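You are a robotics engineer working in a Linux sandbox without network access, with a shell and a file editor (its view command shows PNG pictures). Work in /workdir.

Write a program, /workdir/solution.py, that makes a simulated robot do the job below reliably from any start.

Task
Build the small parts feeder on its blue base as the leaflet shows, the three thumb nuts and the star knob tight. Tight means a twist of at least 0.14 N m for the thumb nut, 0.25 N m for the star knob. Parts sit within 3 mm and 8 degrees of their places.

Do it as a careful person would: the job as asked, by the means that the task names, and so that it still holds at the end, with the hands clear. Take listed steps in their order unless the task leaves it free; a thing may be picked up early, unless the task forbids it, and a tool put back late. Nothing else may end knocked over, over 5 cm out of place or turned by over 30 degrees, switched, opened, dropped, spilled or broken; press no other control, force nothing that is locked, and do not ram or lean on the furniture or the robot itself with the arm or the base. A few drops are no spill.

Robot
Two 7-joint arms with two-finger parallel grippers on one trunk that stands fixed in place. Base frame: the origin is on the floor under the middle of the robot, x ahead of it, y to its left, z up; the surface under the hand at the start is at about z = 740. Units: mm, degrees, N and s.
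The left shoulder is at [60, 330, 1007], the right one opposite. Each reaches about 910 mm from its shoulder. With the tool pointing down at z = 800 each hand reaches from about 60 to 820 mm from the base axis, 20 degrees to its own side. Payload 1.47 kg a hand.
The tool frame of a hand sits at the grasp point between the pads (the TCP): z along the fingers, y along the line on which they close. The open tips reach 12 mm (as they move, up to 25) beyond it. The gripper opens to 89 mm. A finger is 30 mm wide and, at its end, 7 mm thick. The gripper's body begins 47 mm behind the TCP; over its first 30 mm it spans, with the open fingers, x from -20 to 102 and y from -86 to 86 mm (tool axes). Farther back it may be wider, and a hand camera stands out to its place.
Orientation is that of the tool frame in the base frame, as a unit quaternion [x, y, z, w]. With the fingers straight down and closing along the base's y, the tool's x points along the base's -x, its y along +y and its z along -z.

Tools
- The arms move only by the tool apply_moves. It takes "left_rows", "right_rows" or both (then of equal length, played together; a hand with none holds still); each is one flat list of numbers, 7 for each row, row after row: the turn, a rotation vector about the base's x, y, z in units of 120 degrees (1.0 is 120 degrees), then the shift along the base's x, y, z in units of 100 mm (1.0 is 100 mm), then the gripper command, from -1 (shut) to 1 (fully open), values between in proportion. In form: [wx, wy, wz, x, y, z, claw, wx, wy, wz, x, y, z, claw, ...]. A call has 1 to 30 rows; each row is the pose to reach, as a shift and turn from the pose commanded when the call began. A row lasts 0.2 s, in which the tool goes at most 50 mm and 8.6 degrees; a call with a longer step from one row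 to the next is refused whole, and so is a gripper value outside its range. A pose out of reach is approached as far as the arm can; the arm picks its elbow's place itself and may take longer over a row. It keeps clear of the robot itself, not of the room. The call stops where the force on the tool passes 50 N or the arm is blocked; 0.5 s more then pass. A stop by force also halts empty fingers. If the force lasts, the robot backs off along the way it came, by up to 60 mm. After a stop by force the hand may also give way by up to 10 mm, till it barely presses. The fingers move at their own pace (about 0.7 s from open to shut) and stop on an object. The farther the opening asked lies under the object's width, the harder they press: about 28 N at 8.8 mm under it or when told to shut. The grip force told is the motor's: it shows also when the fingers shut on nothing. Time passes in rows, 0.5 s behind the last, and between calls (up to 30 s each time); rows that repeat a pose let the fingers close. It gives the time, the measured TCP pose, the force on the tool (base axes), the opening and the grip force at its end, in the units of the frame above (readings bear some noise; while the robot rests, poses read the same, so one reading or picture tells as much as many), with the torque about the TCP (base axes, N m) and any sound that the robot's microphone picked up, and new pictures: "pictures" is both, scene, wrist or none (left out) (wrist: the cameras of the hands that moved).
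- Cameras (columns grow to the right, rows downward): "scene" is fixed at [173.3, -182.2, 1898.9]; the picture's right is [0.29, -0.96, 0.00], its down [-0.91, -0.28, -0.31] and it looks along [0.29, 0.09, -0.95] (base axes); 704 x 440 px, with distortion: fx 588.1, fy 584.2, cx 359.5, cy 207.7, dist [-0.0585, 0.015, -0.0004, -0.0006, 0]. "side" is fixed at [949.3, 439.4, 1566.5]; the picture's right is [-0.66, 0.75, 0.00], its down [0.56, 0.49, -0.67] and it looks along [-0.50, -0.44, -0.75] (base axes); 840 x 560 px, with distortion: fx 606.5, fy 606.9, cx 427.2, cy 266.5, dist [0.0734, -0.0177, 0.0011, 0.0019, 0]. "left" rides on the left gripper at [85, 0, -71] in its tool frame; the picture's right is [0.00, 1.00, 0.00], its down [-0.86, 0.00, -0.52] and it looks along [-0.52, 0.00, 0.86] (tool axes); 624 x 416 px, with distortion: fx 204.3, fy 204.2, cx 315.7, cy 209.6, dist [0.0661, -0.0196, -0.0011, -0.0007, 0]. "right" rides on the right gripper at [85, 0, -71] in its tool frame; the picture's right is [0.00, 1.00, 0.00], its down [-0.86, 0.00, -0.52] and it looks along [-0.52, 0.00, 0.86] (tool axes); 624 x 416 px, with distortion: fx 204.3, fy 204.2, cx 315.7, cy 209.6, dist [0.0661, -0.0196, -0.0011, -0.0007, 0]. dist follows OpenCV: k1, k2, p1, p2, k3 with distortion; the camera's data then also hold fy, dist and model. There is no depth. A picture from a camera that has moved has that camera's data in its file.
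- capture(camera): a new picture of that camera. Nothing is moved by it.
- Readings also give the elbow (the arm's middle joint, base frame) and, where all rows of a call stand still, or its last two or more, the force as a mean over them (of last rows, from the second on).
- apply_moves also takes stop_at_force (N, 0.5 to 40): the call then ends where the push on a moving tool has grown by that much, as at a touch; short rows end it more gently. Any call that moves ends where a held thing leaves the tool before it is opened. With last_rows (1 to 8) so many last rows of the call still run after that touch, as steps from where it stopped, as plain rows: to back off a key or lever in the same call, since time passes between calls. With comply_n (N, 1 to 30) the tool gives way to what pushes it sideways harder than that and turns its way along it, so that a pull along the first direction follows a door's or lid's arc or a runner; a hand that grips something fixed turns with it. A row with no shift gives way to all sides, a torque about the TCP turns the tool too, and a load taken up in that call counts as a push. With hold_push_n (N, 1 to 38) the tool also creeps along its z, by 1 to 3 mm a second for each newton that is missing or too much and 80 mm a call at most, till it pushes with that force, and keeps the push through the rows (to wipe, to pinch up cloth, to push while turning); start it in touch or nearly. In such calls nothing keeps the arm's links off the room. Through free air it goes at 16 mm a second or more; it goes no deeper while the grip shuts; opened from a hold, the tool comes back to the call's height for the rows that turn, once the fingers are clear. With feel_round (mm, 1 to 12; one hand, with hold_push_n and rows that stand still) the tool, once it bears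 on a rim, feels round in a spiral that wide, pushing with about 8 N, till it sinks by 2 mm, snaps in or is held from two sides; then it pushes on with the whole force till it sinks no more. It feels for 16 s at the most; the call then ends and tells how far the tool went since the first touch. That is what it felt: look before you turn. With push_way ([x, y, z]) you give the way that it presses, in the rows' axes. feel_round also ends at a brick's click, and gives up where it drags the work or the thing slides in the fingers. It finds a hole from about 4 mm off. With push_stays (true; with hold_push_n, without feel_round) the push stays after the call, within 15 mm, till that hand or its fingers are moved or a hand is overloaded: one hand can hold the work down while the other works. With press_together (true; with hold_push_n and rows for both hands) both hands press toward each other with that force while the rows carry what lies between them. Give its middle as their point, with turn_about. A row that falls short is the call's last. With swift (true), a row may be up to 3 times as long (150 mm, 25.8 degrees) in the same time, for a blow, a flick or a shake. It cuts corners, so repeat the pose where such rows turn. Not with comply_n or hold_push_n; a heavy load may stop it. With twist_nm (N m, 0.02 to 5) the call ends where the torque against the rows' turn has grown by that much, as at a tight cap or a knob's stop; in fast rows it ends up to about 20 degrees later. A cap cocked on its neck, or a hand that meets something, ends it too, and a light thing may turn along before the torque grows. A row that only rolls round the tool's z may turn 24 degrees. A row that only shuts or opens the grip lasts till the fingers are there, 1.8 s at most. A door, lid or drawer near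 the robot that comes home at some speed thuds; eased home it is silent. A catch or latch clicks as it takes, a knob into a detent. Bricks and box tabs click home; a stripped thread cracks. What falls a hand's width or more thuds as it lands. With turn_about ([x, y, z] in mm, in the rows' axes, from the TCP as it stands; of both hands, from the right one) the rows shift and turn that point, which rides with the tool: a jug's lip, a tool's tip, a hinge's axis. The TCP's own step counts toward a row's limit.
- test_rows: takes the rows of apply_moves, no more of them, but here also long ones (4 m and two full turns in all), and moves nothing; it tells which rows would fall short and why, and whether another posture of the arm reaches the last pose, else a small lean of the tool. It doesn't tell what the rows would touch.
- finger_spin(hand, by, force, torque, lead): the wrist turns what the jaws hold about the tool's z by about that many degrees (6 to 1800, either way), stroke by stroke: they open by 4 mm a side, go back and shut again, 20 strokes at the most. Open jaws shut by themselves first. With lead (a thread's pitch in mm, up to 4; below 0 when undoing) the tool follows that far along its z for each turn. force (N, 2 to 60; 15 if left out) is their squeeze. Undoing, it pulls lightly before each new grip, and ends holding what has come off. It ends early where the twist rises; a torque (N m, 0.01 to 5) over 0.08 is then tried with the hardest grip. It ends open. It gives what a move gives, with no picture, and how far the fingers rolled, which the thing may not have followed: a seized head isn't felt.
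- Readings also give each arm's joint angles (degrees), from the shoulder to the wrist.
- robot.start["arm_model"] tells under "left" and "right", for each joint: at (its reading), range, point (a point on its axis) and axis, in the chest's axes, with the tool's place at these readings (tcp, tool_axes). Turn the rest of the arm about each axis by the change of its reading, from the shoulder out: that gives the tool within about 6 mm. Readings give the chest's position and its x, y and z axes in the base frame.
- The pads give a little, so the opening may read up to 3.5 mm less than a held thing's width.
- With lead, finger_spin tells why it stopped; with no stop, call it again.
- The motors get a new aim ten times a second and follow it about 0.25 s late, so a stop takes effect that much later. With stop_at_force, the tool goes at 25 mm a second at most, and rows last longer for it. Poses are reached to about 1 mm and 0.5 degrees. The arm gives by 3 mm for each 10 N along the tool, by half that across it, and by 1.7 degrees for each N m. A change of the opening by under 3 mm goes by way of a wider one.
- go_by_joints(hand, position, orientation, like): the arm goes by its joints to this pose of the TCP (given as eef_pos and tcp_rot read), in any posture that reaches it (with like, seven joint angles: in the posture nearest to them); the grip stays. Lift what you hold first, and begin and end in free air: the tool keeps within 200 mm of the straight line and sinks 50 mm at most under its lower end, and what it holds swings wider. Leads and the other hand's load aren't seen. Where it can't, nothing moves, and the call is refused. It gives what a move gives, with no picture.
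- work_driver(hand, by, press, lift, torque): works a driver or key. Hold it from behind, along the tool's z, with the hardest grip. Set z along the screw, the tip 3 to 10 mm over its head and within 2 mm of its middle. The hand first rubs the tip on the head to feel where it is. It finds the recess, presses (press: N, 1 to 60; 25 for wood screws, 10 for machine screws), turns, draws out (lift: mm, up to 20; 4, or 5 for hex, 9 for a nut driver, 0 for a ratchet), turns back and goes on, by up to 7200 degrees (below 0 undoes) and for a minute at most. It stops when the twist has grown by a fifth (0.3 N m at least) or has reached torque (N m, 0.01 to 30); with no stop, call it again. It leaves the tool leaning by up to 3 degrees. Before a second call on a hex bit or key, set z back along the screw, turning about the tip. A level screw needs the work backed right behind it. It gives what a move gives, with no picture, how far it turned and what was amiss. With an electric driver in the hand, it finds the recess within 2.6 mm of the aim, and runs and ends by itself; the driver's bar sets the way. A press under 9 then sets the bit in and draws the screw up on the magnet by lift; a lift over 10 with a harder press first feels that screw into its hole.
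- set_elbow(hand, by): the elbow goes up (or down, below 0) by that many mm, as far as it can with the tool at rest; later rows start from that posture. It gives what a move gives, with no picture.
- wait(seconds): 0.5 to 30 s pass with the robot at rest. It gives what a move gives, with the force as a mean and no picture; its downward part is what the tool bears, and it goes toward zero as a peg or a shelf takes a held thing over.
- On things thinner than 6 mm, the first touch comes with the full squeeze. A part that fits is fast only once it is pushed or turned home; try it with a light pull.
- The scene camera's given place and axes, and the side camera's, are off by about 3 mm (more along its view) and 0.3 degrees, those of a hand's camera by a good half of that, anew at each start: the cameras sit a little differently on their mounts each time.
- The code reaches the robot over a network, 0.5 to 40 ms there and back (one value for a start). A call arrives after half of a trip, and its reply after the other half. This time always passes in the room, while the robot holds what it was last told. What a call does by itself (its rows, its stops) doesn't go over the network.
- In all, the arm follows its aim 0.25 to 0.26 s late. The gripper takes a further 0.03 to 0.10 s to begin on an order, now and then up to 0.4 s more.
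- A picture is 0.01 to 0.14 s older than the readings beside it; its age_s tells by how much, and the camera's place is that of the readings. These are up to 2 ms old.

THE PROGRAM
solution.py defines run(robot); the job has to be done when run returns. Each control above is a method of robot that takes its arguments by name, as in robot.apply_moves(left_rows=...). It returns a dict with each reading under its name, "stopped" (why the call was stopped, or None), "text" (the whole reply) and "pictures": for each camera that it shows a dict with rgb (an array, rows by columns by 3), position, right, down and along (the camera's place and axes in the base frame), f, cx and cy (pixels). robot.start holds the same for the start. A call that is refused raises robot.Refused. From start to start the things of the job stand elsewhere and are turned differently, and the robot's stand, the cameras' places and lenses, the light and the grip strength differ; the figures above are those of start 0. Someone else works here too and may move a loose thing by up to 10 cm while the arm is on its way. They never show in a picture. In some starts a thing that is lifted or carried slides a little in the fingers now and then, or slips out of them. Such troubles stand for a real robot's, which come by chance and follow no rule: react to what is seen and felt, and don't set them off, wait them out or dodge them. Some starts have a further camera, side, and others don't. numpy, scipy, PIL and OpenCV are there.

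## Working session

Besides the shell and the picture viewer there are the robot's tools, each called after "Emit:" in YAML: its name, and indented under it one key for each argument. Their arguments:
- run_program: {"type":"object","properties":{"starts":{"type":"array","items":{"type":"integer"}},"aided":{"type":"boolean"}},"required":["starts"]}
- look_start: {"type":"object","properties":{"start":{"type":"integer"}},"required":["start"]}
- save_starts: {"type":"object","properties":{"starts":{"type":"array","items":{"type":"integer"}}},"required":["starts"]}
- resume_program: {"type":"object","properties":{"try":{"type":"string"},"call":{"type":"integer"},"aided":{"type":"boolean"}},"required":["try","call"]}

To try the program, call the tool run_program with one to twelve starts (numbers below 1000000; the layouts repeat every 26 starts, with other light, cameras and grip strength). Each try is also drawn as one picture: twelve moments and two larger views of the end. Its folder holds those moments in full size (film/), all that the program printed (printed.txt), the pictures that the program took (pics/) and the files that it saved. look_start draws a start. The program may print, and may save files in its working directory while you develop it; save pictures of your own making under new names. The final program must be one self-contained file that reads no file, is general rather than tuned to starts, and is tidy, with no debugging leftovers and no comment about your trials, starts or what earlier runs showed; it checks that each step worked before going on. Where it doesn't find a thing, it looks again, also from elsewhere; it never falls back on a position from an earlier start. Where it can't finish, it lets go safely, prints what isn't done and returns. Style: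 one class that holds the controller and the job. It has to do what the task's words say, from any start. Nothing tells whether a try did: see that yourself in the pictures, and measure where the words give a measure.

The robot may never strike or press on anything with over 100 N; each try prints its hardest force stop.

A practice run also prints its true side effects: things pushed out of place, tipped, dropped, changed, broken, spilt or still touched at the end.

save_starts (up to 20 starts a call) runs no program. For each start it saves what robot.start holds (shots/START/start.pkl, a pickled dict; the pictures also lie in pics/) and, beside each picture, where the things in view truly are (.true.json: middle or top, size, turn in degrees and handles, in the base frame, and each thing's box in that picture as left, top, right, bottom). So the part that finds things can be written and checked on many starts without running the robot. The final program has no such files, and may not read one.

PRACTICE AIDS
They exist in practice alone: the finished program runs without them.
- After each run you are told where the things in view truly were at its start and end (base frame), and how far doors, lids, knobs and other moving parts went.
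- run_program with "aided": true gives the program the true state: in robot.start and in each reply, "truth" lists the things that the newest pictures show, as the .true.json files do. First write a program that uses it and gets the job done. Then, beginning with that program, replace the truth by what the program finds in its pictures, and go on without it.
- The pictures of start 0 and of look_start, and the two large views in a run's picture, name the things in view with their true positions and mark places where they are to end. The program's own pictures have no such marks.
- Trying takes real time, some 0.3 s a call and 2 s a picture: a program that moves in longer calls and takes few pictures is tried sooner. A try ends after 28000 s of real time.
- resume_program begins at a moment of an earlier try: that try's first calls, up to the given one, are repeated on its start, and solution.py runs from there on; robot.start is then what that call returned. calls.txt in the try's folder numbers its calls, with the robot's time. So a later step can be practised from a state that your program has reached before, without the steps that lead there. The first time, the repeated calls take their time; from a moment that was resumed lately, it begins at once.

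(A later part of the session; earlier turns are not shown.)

View /workdir/v/a.png

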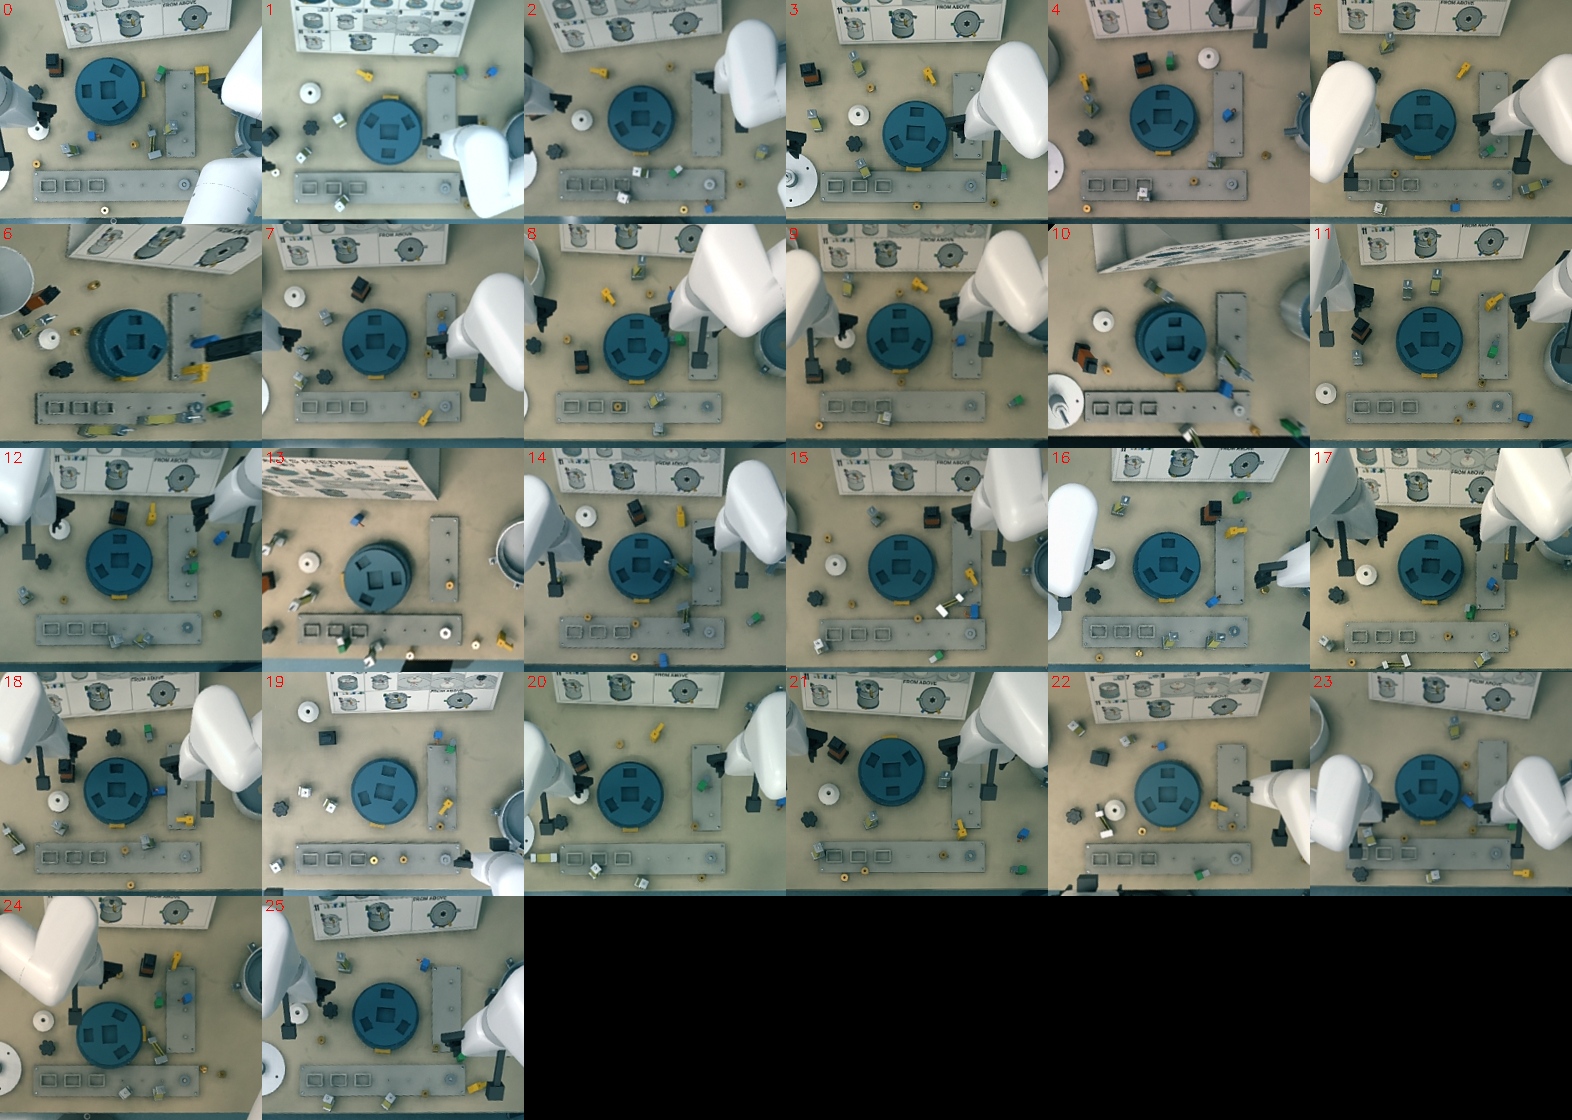

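```bash
cd /workdir && ls -la && cat src/a_geometry.py
```

```text
total 120
drwxr-xr-x  8 agent agent 4096 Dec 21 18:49 .
drwxr-xr-x 22 root  root  4096 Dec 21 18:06 ..
-rw-r--r--  1 agent agent 7756 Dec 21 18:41 fit0.py
-rw-r--r--  1 agent agent 2446 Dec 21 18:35 fit1.py
-rw-r--r--  1 agent agent 3634 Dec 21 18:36 fit2.pkl
-rw-r--r--  1 agent agent  867 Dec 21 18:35 fit2.py
-rw-r--r--  1 agent agent 1521 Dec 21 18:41 fit3.py
-rw-r--r--  1 agent agent 1691 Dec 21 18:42 fit4.pkl
-rw-r--r--  1 agent agent  767 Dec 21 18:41 fit4.py
-rw-r--r--  1 agent agent 5498 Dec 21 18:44 fit5.pkl
-rw-r--r--  1 agent agent 1430 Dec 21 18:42 fit5.py
-rw-r--r--  1 agent agent 1612 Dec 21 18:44 fit6.py
-rw-r--r--  1 agent agent 1799 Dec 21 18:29 geo.py
-rw-r--r--  1 agent agent 7495 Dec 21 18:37 lib0.py
-rw-r--r--  1 agent agent  540 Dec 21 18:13 mont.py
drwxr-xr-x  2 agent agent 4096 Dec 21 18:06 pics
drwxr-xr-x  5 agent agent 4096 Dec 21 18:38 runs
drwxr-xr-x 28 agent agent 4096 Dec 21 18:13 shots
-rw-r--r--  1 agent agent  549 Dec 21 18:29 show1.py
-rw-r--r--  1 agent agent 9835 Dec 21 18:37 solution.py
drwxr-xr-x  2 agent agent 4096 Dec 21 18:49 src
drwxr-xr-x  3 agent agent 4096 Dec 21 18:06 start0
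-rw-r--r--  1 agent agent  640 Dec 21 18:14 tr.py
drwxr-xr-x  2 agent agent 4096 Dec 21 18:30 v
"""Builds the small parts feeder with two arms.

Every part is a small solid model whose pose is found by matching its edges and colours in
several pictures. Grasps and paths are checked against those models, parts that lie wrongly
are turned over from hand to hand, and every step is looked at before the next one begins.
Units are mm, degrees and N; poses are 4 x 4 matrices in the base frame.
"""
import itertools
from types import SimpleNamespace as Record

import cv2
import numpy as np
from scipy.spatial.transform import Rotation

# ---------------------------------------------------------------- poses and solids


def turn(axis, degrees):
    """Rotation matrices about x, y or z (0, 1, 2) for one angle or many."""
    angle = np.radians(degrees)
    i, j = (axis + 1) % 3, (axis + 2) % 3
    matrix = np.zeros(np.shape(angle) + (3, 3))
    matrix[..., axis, axis] = 1
    matrix[..., i, i] = matrix[..., j, j] = np.cos(angle)
    matrix[..., j, i] = np.sin(angle)
    matrix[..., i, j] = -np.sin(angle)
    return matrix


def frame(rotation, position):
    result = np.eye(4)
    result[:3, :3], result[:3, 3] = rotation, position
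    return result


def pose(x=0, y=0, z=0, yaw=0, pitch=0, roll=0):
    return frame(turn(2, yaw) @ turn(1, pitch) @ turn(0, roll), (x, y, z))


def inverse(a):
    return frame(a[:3, :3].T, -a[:3, 3] @ a[:3, :3])


def apply(a, points):
    return np.asarray(points, float) @ a[:3, :3].T + a[:3, 3]


def shifted(a, shift):
    return frame(a[:3, :3], a[:3, 3] + shift)


def raised(a, height):
    return shifted(a, (0, 0, height))


def twist(vector):
    """The pose given by a shift (mm) and a rotation vector (degrees)."""
    return frame(cv2.Rodrigues(np.radians(np.asarray(vector[3:], float)))[0], vector[:3])


def difference(a, b):
    """The shift and the rotation vector, in base axes, that take pose b to pose a."""
    spin = Rotation.from_matrix(a[:3, :3] @ b[:3, :3].T).as_rotvec(degrees=True)
    return np.r_[a[:3, 3] - b[:3, 3], spin]


def norm(vectors):
    return np.linalg.norm(vectors, axis=-1)


def unit(vectors):
    return vectors / (norm(vectors)[..., None] + 1e-12)


def wrap(degrees):
    return (degrees + 180) % 360 - 180


def bearing(vector):
    return np.degrees(np.arctan2(vector[1], vector[0]))


def angle_between(a, b):
    return np.degrees(np.arccos(np.clip((unit(a) * unit(b)).sum(-1), -1, 1)))


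def lean(a):
    """How far the pose's z is from pointing up."""
    return np.degrees(np.arccos(np.clip(a[2, 2], -1, 1)))


def swing(a, b):
    """The shortest rotation that takes direction a to direction b."""
    return Rotation.align_vectors([b], [a])[0].as_matrix()


def solid(kind, size, material, place, drawn):
    return Record(kind=kind, size=np.array(size, float), material=material, place=place,
                  back=inverse(place), drawn=drawn)


def box(x, y, z, material, place=pose(), drawn=True):
    """A box with the given spans; a single number stands for a span about zero."""
    spans = np.array([(-s, s) if np.isscalar(s) else sorted(s) for s in (x, y, z)], float)
    return solid("box", np.diff(spans)[:, 0] / 2, material, place @ pose(*spans.mean(1)), drawn)


def ring(inner, outer, z, material, place=pose(), top=None, drawn=True):
    """A tube about z, or a cone if its outer radius at the top differs."""
    size = (inner, outer, (z[1] - z[0]) / 2, top or outer)
    return solid("ring", size, material, place @ pose(z=np.mean(z)), drawn)


def rectangle(x, y, z, place=pose()):
    return apply(place, [(-x, -y, z), (x, -y, z), (x, y, z), (-x, y, z), (-x, -y, z)])


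def polygon(radius, z, corners=0, place=pose()):
    """A closed line round z: a regular polygon, or a circle if no corner count is given."""
    angle = np.linspace(0, 2 * np.pi, (corners or int(12 + radius)) + 1)
    return apply(place, np.c_[radius * np.sin(angle), radius * np.cos(angle), z + 0 * angle])


def distance(solids, points):
    """Signed distance from each point to the nearest of the solids."""
    nearest = np.full(len(points), np.inf)
    for s in solids:
        p = apply(s.back, points)
        if s.kind == "box":
            over = np.abs(p) - s.size
        else:
            inner, outer, half, top = s.size
            r = np.hypot(p[:, 0], p[:, 1])
            wall = r - outer - (top - outer) * np.clip(p[:, 2] / half / 2 + 0.5, 0, 1)
            over = np.c_[np.maximum(wall, inner - r) if inner else wall, np.abs(p[:, 2]) - half]
        nearest = np.minimum(nearest, norm(np.maximum(over, 0)) + np.minimum(over.max(1), 0))
    return nearest


def hidden(solids, points, eye, shrink=0.25):
    """Which points the solids hide from the eye."""
    result = np.zeros(len(points), bool)
    for s in solids:
        p = apply(s.back, points)
        way = apply(s.back, eye) - p
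        way[np.abs(way) < 1e-9] = 1e-9
        if s.kind == "box":
            middle, half = -p / way, (s.size - shrink) / np.abs(way)
            result |= np.maximum((middle - half).max(1), 0) < np.minimum((middle + half).min(1), 1)
        else:
            inner, outer, half, top = s.size
            middle, half = -p[:, 2] / way[:, 2], (half - shrink) / np.abs(way[:, 2])
            enter, leave = np.maximum(middle - half, 0), np.minimum(middle + half, 1)
            p, way = p[:, :2], way[:, :2]
            closest = np.clip(-(p * way).sum(1) / (way * way).sum(1), enter, leave)
            near, first, last = (norm(p + way * t[:, None]) for t in (closest, enter, leave))
            result |= ((enter < leave) & (near < min(outer, top) - shrink)
                       & (np.maximum(first, last) > inner + shrink * (inner > 0)))
    return result


def outline(s):
    """The edges of a solid as lines of points."""
    if s.kind == "ring":
        inner, outer, half, top = s.size
        circles = [(outer, -half), (top, half)] + [(inner, -half), (inner, half)] * int(inner > 0)
        return [polygon(r, z, place=s.place) for r, z in circles]
    x, y, z = s.size
    uprights = [apply(s.place, [(i, j, -z), (i, j, z)]) for i in (-x, x) for j in (-y, y)]
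    return [rectangle(x, y, -z, s.place), rectangle(x, y, z, s.place)] + uprights


def middles(low, high, step):
    """Evenly spread values between two bounds, about a step apart, and their true spacing."""
    count = max(1, round((high - low) / step))
    return low + (np.arange(count) + 0.5) * (high - low) / count, (high - low) / count


def skin(s, step):
    """Rows of point, outward normal and area that cover a solid's surface."""
    rows = []
    if s.kind == "box":
        for k, side in itertools.product(range(3), (-1, 1)):
            i, j = (k + 1) % 3, (k + 2) % 3
            (us, du), (vs, dv) = (middles(-s.size[n], s.size[n], step) for n in (i, j))
            face = np.zeros((len(us) * len(vs), 7))
            face[:, [i, j]] = list(itertools.product(us, vs))
            face[:, k], face[:, 3 + k], face[:, 6] = side * s.size[k], side, du * dv
            rows.append(face)
    else:
        inner, outer, half, top = s.size
        profile = np.array([(inner, -half), (outer, -half), (top, half), (inner, half), (inner, -half)])
        for a, b in zip(profile[:4 if inner else 3], profile[1:]):
            along = unit(b - a)
            lengths, width = middles(0, norm(b - a), step)
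            for r, z in a + lengths[:, None] * along:
                angle, arc = middles(0, 2 * np.pi, min(step / r, 1))
                c, n, one = np.cos(angle), np.sin(angle), np.ones(len(angle))
                rows.append(np.c_[r * c, r * n, z * one, along[1] * c, along[1] * n,
                                  -along[0] * one, r * arc * width * one])
    rows = np.vstack(rows)
    return np.c_[apply(s.place, rows[:, :3]), rows[:, 3:6] @ s.place[:3, :3].T, rows[:, 6]]


def shape(solids, lines=(), step=2.5, period=360):
    """A model: its solids, points on its edges and on its surface, and its symmetry about z."""
    edges = []
    for line in [*lines, *(line for s in solids if s.drawn for line in outline(s))]:
        for a, b in zip(line[:-1], line[1:]):
            lengths, length = middles(0, norm(b - a), step)
            edges += [(*(a + unit(b - a) * t), *unit(b - a), length) for t in lengths]
    edges = np.array(edges)
    skins = [skin(s, step * 1.3) for s in solids]
    material = np.concatenate([[s.material] * len(rows) for s, rows in zip(solids, skins)])
    surface = np.vstack(skins)
    outside = distance(solids, surface[:, :3] + 0.3 * surface[:, 3:6]) > 0
    edges = edges[distance(solids, edges[:, :3]) > -0.3]
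    corners = np.vstack([line for s in solids for line in outline(s)])
    centre = (corners.min(0) + corners.max(0)) / 2
    return Record(solids=solids, edges=edges, surface=surface[outside], material=material[outside],
                  cloud=np.vstack([surface[outside, :3], edges[:, :3], corners]), corners=corners,
                  centre=centre, radius=norm(corners - centre).max(), step=step, period=period)


# ---------------------------------------------------------------- the parts

THIRDS = [pose(yaw=a) for a in (0, 120, 240)]
POCKETS = [third @ pose(y=54.3) for third in THIRDS]
STUD = pose(x=6.3)
PINS = {"track wiper": 180, "air jet": 235, "light gate": 305}
PIN_RADIUS = 94.5
LUGS = [pose(yaw=a) @ pose(x=PIN_RADIUS) for a in PINS.values()]
LEAVES = pose(x=-2.5, z=35, pitch=19.6)
SHAPES = {
    "feeder base": shape(
        [ring(0, 86.4, (8, 22.3), "teal"), ring(0, 78.2, (22.3, 34), "teal"),
         box(20, (-93, -85), (8, 21.6), "yellow"), ring(0, 70, (0, 8), "black", drawn=False)],
        [rectangle(24, 20, 34)] + [rectangle(17.8, 12.8, 34, p) for p in POCKETS], step=5),
    "magnet coil": shape(
        [box(22, 18, (0, 11.8), "black"), box(17.2, 13.5, (11.8, 51.4), "copper"),
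         box(19.2, 16, (51.4, 53), "black"), box(13.3, 10, (53, 66), "black")], step=3.5, period=180),
    "spring pack": shape(
        [box(16.5, 11, (0, 17), "steel"), box((-3.5, 16.2), 11, (56.3, 70.3), "steel"),
         ring(0, 2.8, (70.3, 89), "steel", STUD), box((2, 3.6), 10.2, 25, "olive", LEAVES),
         box((-3.6, -2), 10.2, 25, "olive", LEAVES)], step=3.5),
    "drive plate": shape(
        [ring(0, 71.8, (0, 6.4), "steel"), ring(0, 20.2, (6.4, 32), "steel"),
         ring(0, 12, (32, 36.5), "steel", drawn=False), ring(0, 4.7, (36.5, 75), "steel")],
        [polygon(14, 36.5, 6)] + [polygon(3.3, 6.4, place=p @ STUD) for p in POCKETS], step=5, period=120),
    "thumb nut": shape(
        [ring(3.1, 9.4, (3.3, 14.7), "brass"), ring(3.1, 5.7, (0, 3.3), "brass")], step=1.8, period=0),
    "drive cover": shape([ring(79.2, 82.2, (0, 87.8), "pale")], step=6, period=0),
    "feeder bowl": shape(
        [ring(78.2, 81.7, (0, 44), "steel", drawn=False), ring(13.5, 78.2, (0, 3.7), "steel", drawn=False),
         box((79, 113), (6, 25.8), (35.1, 43.5), "steel")]
        + [box((-14, 9.5), 9.2, (19.4, 22), "steel", lug) for lug in LUGS]
        + [box(4.6, 4.6, (22, 36.5), "steel", lug) for lug in LUGS]
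        + [box((66, 78), 14, (0, 4 + (a - 50) / 11), "steel", pose(yaw=a), drawn=False) for a in range(60, 380, 20)],
        [polygon(78.2, 44), polygon(81.7, 44), polygon(81.7, 0), polygon(14.4, 3.7, 6)], step=5),
    "centre cone": shape(
        [ring(0, 27.1, (0, 9.5), "white"), ring(5.4, 27.1, (9.5, 18), "white", top=14.5)], step=3, period=0),
    "clamp washer": shape([ring(5.7, 13.9, (0, 3), "steel")], step=2, period=0),
    "star knob": shape(
        [ring(0, 9.6, (0, 17.3), "black"), ring(0, 15.5, (17.3, 29), "black", drawn=False)]
        + [ring(0, 6.8, (17.3, 29), "black", pose(yaw=a) @ pose(x=14)) for a in range(0, 360, 60)], period=60),
    "track wiper": shape(
        [box(9, 9, (0, 34), "green"), box((9, 27), 7, (26.3, 29), "steel"),
         box((25.4, 27), 7, (10, 26.3), "steel")], [rectangle(5.2, 5.2, 0)]),
    "air jet": shape(
        [box(9, 9, (0, 34), "blue"), ring(0, 1.5, (0, 14.5), "copper", pose(9, 0, 28.1, pitch=90)),
         ring(0, 1.5, (0, 8.5), "copper", pose(23, -0.4, 28.1, yaw=-75, pitch=137))], [rectangle(5.2, 5.2, 0)]),
    "light gate": shape(
        [box(9, 9, (0, 34), "yellow"), box((9, 34.2), 4.4, (26.2, 33), "yellow"),
         box((30.6, 34.2), 4.4, (15.3, 26.2), "yellow")], [rectangle(5.2, 5.2, 0)]),
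    "long holder": shape(
        [box(40, 215, (0, 8), "grey"), ring(0, 8, (8, 16), "grey", pose(y=-175), drawn=False)]
        + [box(16, 21.5, (8, 13), "grey", pose(y=y)) for y in (52, 114, 177)]
        + [ring(0, 2.5, (8, 13), "grey", pose(y=y), drawn=False) for y in (-14, -67, -119)], step=7),
    "short holder": shape(
        [box(111, 37, (0, 8), "grey")]
        + [box(4.5, 4.5, (8, 15), "grey", pose(x=x), drawn=False) for x in (-70, 0, 70)], step=7, period=180),
    "leaflet": shape([box((0, 3), 210, (0, 297), "paper", pose(z=2, pitch=30))], step=14),
}
```

```bash
cd /workdir && cat lib0.py && cat geo.py && cat tr.py && cat mont.py && cat show1.py
```

```text
import numpy as np, cv2, pickle, time
from scipy.spatial.transform import Rotation as Rot
DOWN=np.array([[-1.,0,0],[0,1,0],[0,0,-1]])
CAMP=np.array([85.,0,-71]); CAMZ=np.array([-0.5171,0,0.8559])
def rz(a): return Rot.from_euler('z',a,degrees=True).as_matrix()
def ry(a): return Rot.from_euler('y',a,degrees=True).as_matrix()
def rx(a): return Rot.from_euler('x',a,degrees=True).as_matrix()
class Dev:
    def __init__(s,robot):
        s.r=robot; s.st=dict(robot.start); s.cmd={}; s.grip={}; s.n=0; s.log=[]
        for h in ('left','right'): s.cmd[h]=s.pose(h); s.grip[h]=s.st[h+'_opening']/44.5-1
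    def pose(s,h): return np.array(s.st[h+'_eef_pos'],float),Rot.from_quat(s.st[h+'_tcp_rot']).as_matrix()
    def upd(s,r):
        s.st.update(r); return r
    def go(s,h,p=None,R=None,w=None,step=45,rstep=8,hold=0,**kw):
        p0,R0=s.cmd[h]; p=p0 if p is None else np.array(p,float); R=R0 if R is None else R
        g=s.grip[h] if w is None else float(np.clip(w/44.5-1,-1,1))
        g=float(np.clip(g,-1,1))
        rv=Rot.from_matrix(R@R0.T).as_rotvec(degrees=True); d=p-p0
        n=max(1,int(np.ceil(max(np.linalg.norm(d)/step,np.linalg.norm(rv)/rstep))))
        fr=[(i+1)/n for i in range(n)]+[1]*hold; done=0
        while fr:
            ch,fr=fr[:30],fr[30:]
            rows=[float(x) for f in ch for x in [*(rv*(f-done)/120),*(d*(f-done)/100),g]]
            r=s.upd(s.r.apply_moves(**{h+'_rows':rows},**kw)); done=ch[-1]
            if r['stopped']: break
        s.grip[h]=g
        s.cmd[h]=s.pose(h) if r['stopped'] else (p,R)
        pm,Rm=s.pose(h)
        if r['stopped'] or np.linalg.norm(pm-p)>2: print('go',h,'stopped',r['stopped'],'err',(pm-p).round(1))
        return r
    def snap(s,cam,name):
        r=s.r.capture(camera=cam); pic=r['pictures'][cam]
        s.log.append(dict(name=name,cam=cam,pic=pic,st={k:v for k,v in s.st.items() if k not in('pictures','text','arm_model')},truth=r.get('truth')))
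        return pic
    def save(s): pickle.dump(s.log,open('log.pkl','wb'))
    def view(s,h,target,dist,R,**kw):
        cam=np.array(target)-R@CAMZ*dist
        return s.go(h,cam-R@CAMP,R,**kw)
SH={'left':np.array([60,330.]),'right':np.array([60,-330.])}
def wrap(a): return (a+180)%360-180
def azim(h,p): return np.degrees(np.arctan2(p[1]-SH[h][1],p[0]-SH[h][0]))
def yaw_of(R): return np.degrees(np.arctan2(-R[0,1],R[1,1]))
def travel(d,h,p,R,zs=900,w=None):
    """lift, turn the long way if needed, descend"""
    p0,R0=d.cmd[h]
    j7=d.st[h+'_joint angles'][6]
    y0=yaw_of(R0); y1=yaw_of(R)
    # relative yaw in (0,360): 0/360 is camera toward shoulder
    a0=azim(h,p0); a1=azim(h,p)
    rel0=180+j7*(1 if h=='left' else -1)*SGN
    rel0=rel0+wrap(y0-a0-rel0)
    rel1=(y1-a1)%360
    dy=(rel1+a1)-(rel0+a0)
    T0=rz(-y0)@R0; T1=rz(-y1)@R
    q0=np.array([*p0[:2],max(p0[2],zs)]); q1=np.array([*p[:2],max(p[2],zs)])
    poses=[]
    def seg(pa,pb,fa,fb):
        rv=Rot.from_matrix(T1@T0.T).as_rotvec(degrees=True)
        n=int(np.ceil(max(np.linalg.norm(pb-pa)/45,(abs(dy)+np.linalg.norm(rv))*(fb-fa)/8.3,1)))
        for i in range(1,n+1):
            f=fa+(fb-fa)*i/n
            poses.append((pa+(pb-pa)*i/n,rz(y0+dy*f)@Rot.from_rotvec(rv*f,degrees=True).as_matrix()@T0))
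    seg(p0,q0,0,0);seg(q0,q1,0,1);seg(q1,np.array(p),1,1)
    poses+= [poses[-1]]*2
    g=d.grip[h] if w is None else w/44.5-1
    g=float(np.clip(g,-1,1)); d.grip[h]=g
    while poses:
        ch,poses=poses[:20],poses[20:]
        pc,Rc=d.cmd[h]
        rows=[float(x) for pp,RR in ch for x in [*(Rot.from_matrix(RR@Rc.T).as_rotvec(degrees=True)/120),*((pp-pc)/100),g]]
        r=d.upd(d.r.apply_moves(**{h+'_rows':rows}))
        d.cmd[h]=ch[-1]
        pm,Rm=d.pose(h); e=np.linalg.norm(pm-ch[-1][0]); ea=Rot.from_matrix(Rm@ch[-1][1].T).magnitude()*57.3
        if r['stopped'] or e>8 or ea>3:
            print('travel',h,r['stopped'],round(e,1),round(ea,1),d.st[h+'_joint angles'],[l for l in r['text'].split('\n') if not l.startswith(('left_','right_','chest','t:'))])
            d.cmd[h]=(pm,Rm); return False
    return True
SGN=1
def hand_pts(p,R):
    P=[[x,y,z] for x in(-15,15) for y in(-52,-44,44,52) for z in(12,-10)]+[[x,y,-47] for x in(-20,20) for y in(-86,-40,0,40,86)]+[[x,y,-52] for x in (70,105) for y in(-20,20)]
    return np.array(P)@R.T+p
def free(p,R,truth,m=8):
    P=hand_pts(p,R)
    if P[:,2].min()<762: return False
    if ((P[:,0]>640-0.115*(P[:,1]-45)+(P[:,2]-742)*0.5-25)&(P[:,1]<90)).any(): return False
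    for t in truth:
        r=max(t['size'][:2] if t['tilt']==0 else t['size'])/2*1.15+m
        if ((np.linalg.norm(P[:,:2]-t['centre'][:2],axis=1)<r)&(P[:,2]<t['foot_top_z'][1]+m)).any(): return False
    return True
RANGE=np.array([[-175,175],[-116,118],[-175,175],[-3,181],[-175,175],[-95,178],[-175,175.]])
def turn(axis,a):
    a=np.radians(a);c,s=np.cos(a),np.sin(a);R=np.zeros(np.shape(a)+(3,3));i,j=(axis+1)%3,(axis+2)%3
    R[...,axis,axis]=1;R[...,i,i]=R[...,j,j]=c;R[...,j,i]=s;R[...,i,j]=-s;return R
U=np.array([52.5,0,293]);F=np.array([-77.5,0,342.5]);H=np.array([-76,0,246.8])
def iks(h,p,R):
    sg=1 if h=='right' else -1
    q7=np.tile(np.arange(-172,173,2.),2);side=np.repeat([1,-1],len(q7)//2)
    R6=R@turn(2,-180-sg*q7);v=p-R6@H-[60,-330*sg,1007];d=np.linalg.norm(v,axis=1);v/=d[:,None]
    with np.errstate(invalid='ignore',divide='ignore'):
        q4=22.91+np.degrees(np.arccos((d*d-U@U-F@F)/(2*np.linalg.norm(U)*np.linalg.norm(F))))
        v3=U+turn(1,q4)@F;gam=np.degrees(np.arctan2(v3[:,0],v3[:,2]))
        a6=R6[:,:,1];al=(a6*v).sum(1);e1=a6-v*al[:,None];m=np.linalg.norm(e1,axis=1);e1/=m[:,None]
        c=-al/m/np.tan(np.radians(q4-gam));n=e1*c[:,None]+np.cross(v,e1)*(side*np.sqrt(1-c*c))[:,None]
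    R3=np.stack([n,np.cross(v,n),v],2)@turn(1,-gam);W=(R3@turn(1,q4)).transpose(0,2,1)@R6
    at=lambda y,x:np.degrees(np.arctan2(y,x))
    q=np.c_[sg*at(R3[:,1,2],R3[:,0,2]),at(np.hypot(R3[:,0,2],R3[:,1,2]),R3[:,2,2]),sg*at(R3[:,2,1],-R3[:,2,0]),q4,sg*at(-W[:,0,1],W[:,1,1]),at(-W[:,2,0],W[:,2,2]),q7]
    q2=q.copy();q2[:,[0,2]]=wrap(q[:,[0,2]]+180);q2[:,1]*=-1
    q=np.vstack([q,q2]);q=q[np.isfinite(q).all(1)]
    return q[((q>RANGE[:,0]+2)&(q<RANGE[:,1]-2)).all(1)]
def qcost(q):
    m=np.minimum(q-RANGE[:,0],RANGE[:,1]-q)
    return (q[:,2]/50)**2+(q[:,4]/120)**2+(np.maximum(25-m,0)**2).sum(1)/200+(np.maximum(25-np.abs(q[:,5]),0)/12)**2+(np.maximum(55-q[:,3],0)/15)**2
def ik(h,p,R):
    q=iks(h,np.array(p,float),R)
    return q[qcost(q).argmin()] if len(q) else None
def fk(h,q):
    sg=1 if h=='right' else -1
    R3=turn(2,sg*q[0])@turn(1,q[1])@turn(2,sg*q[2]);R4=R3@turn(1,q[3]);R6=R4@turn(2,sg*q[4])@turn(1,q[5])
    return np.array([60,-330*sg,1007])+R3@U+R4@F+R6@H,R6@turn(2,sg*q[6]+180)
def jgo(d,h,p,R):
    q=ik(h,p,R);t0=d.st['t'];w0=time.time()
    if q is None: print('no ik',p);return False
    try: r=d.upd(d.r.go_by_joints(hand=h,position=[float(x) for x in p],orientation=Rot.from_matrix(R).as_quat().tolist(),like=q.tolist()))
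    except d.r.Refused as e: print('REFUSED',e);return False
    d.cmd[h]=(np.array(p,float),R)
    print('jgo',h,q.round(),np.round(d.st[h+'_joint angles']),'dt',round(d.st['t']-t0,1),round(time.time()-w0,1),err(d,h),r['stopped'],extra(r))
    return True
def extra(r): return [l for l in r['text'].split('\n') if not l.startswith(('left_','right_','chest','t:','left joints','right joints'))]
def err(d,h):
    p,R=d.pose(h);return (p-d.cmd[h][0]).round(1).tolist(),Rot.from_matrix(R@d.cmd[h][1].T).as_rotvec(degrees=True).round(2).tolist()
import numpy as np, cv2, json, pickle
def K(c): return np.array([[c['f'],0,c['cx']],[0,c.get('fy',c['f']),c['cy']],[0,0,1.]])
def Rc(c):
    R=np.array([c['right'],c['down'],c['along']],float)
    u,s,v=np.linalg.svd(R); return u@v
def proj(c,P):
    P=np.asarray(P,float).reshape(-1,3)
    q=(P-np.array(c['position']))@Rc(c).T
    return cv2.projectPoints(q,np.zeros(3),np.zeros(3),K(c),np.array(c['dist'],float))[0].reshape(-1,2)
def rays(c,uv):
    uv=np.asarray(uv,float).reshape(-1,1,2)
    n=cv2.undistortPointsIter(uv,K(c),np.array(c['dist'],float),None,None,(3,30,1e-8)).reshape(-1,2)
    d=np.c_[n,np.ones(len(n))]@Rc(c)
    return d/np.linalg.norm(d,axis=1)[:,None]
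def onz(c,uv,z):
    d=rays(c,uv);p=np.array(c['position'])
    return p+d*((z-p[2])/d[:,2])[:,None]
def tri(obs):
    A=np.zeros((3,3));b=np.zeros(3)
    for c,uv in obs:
        d=rays(c,[uv])[0];M=np.eye(3)-np.outer(d,d);A+=M;b+=M@np.array(c['position'])
    return np.linalg.solve(A,b)
def virt(c,ctr,half,n,up=(0,0,1)):
    """virtual pinhole camera at c's place, aimed at ctr, n px wide covering +-half mm"""
    p=np.array(c['position'],float);a=np.array(ctr,float)-p;d=np.linalg.norm(a);a/=d
    r=np.cross(a,up); r/=np.linalg.norm(r); dn=np.cross(a,r); f=n/2/half*d
    g=(np.arange(n)-(n-1)/2)/f
    P=p+a+g[None,:,None]*r+g[:,None,None]*dn
    uv=proj(c,P).reshape(n,n,2).astype(np.float32)
    im=cv2.remap(c['rgb'],uv[...,0],uv[...,1],cv2.INTER_CUBIC)
    return dict(position=p,right=r,down=dn,along=a,f=f,fy=f,cx=(n-1)/2,cy=(n-1)/2,dist=np.zeros(5),rgb=im)
def grid(ims,cols):
    ims=list(ims)
    while len(ims)%cols: ims.append(np.zeros_like(ims[0]))
    return np.vstack([np.hstack(ims[i:i+cols]) for i in range(0,len(ims),cols)])
def wr(name,rgb): cv2.imwrite(name,np.ascontiguousarray(rgb[:,:,::-1]))
import json,glob,collections
def truth(i):
    out=[]
    for f in sorted(glob.glob(f'shots/{i}/pics/*.true.json')):
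        for t in json.load(open(f))['things']:
            if not any(o['name']==t['name'] and o['centre']==t['centre'] for o in out): out.append(t)
    return out
if __name__=='__main__':
    d=collections.defaultdict(list)
    for i in range(26):
        for t in truth(i): d[t['name']].append((i,t))
    for n,l in d.items():
        print('==',n,len(l),set(tuple(t['size']) for i,t in l), set(k for i,t in l for k in t))
        print(' '.join('%d:(%d,%d,%d y%d t%d)'%(i,*t['centre'],t['yaw'],t['tilt']) for i,t in l))
import pickle,numpy as np,cv2,sys
def load(i): return pickle.load(open(f'shots/{i}/start.pkl','rb'))
if __name__=='__main__':
  for k in range(0,26,6):
    ims=[]
    for i in range(k,k+6):
        if i<26:
            im=load(i)['pictures']['scene']['rgb'][:,:,::-1].copy()
            cv2.putText(im,str(i)+(' side' if 'side' in load(i)['pictures'] else ''),(5,25),0,0.9,(0,0,255),2)
        else: im=np.zeros((440,704,3),np.uint8)
        ims.append(im)
    cv2.imwrite(f'v/m{k}.png',np.vstack([np.hstack(ims[j:j+2]) for j in (0,2,4)]))
from geo import *
import sys
L=pickle.load(open('runs/004_start0/log.pkl','rb'))
T=json.load(open('shots/0/pics/000_side.true.json'))['things']
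T.append(dict(name='star knob',centre=[530,124,757],size=[42,42,34],tilt=0,yaw=0,foot_top_z=[740,775]))
def views(k): return [e for e in L if e['name'].startswith(f'{k}|')]
if __name__=='__main__':
  for k,t in enumerate(T):
    ims=[virt(e['pic'],t['centre'],max(t['size'])*0.72,390)['rgb'] for e in views(k)]
    ims=ims[0::2]+ims[1::2]
    print(k,t['name'],len(ims))
    wr(f'v/p{k}.png',grid(ims,4))
```

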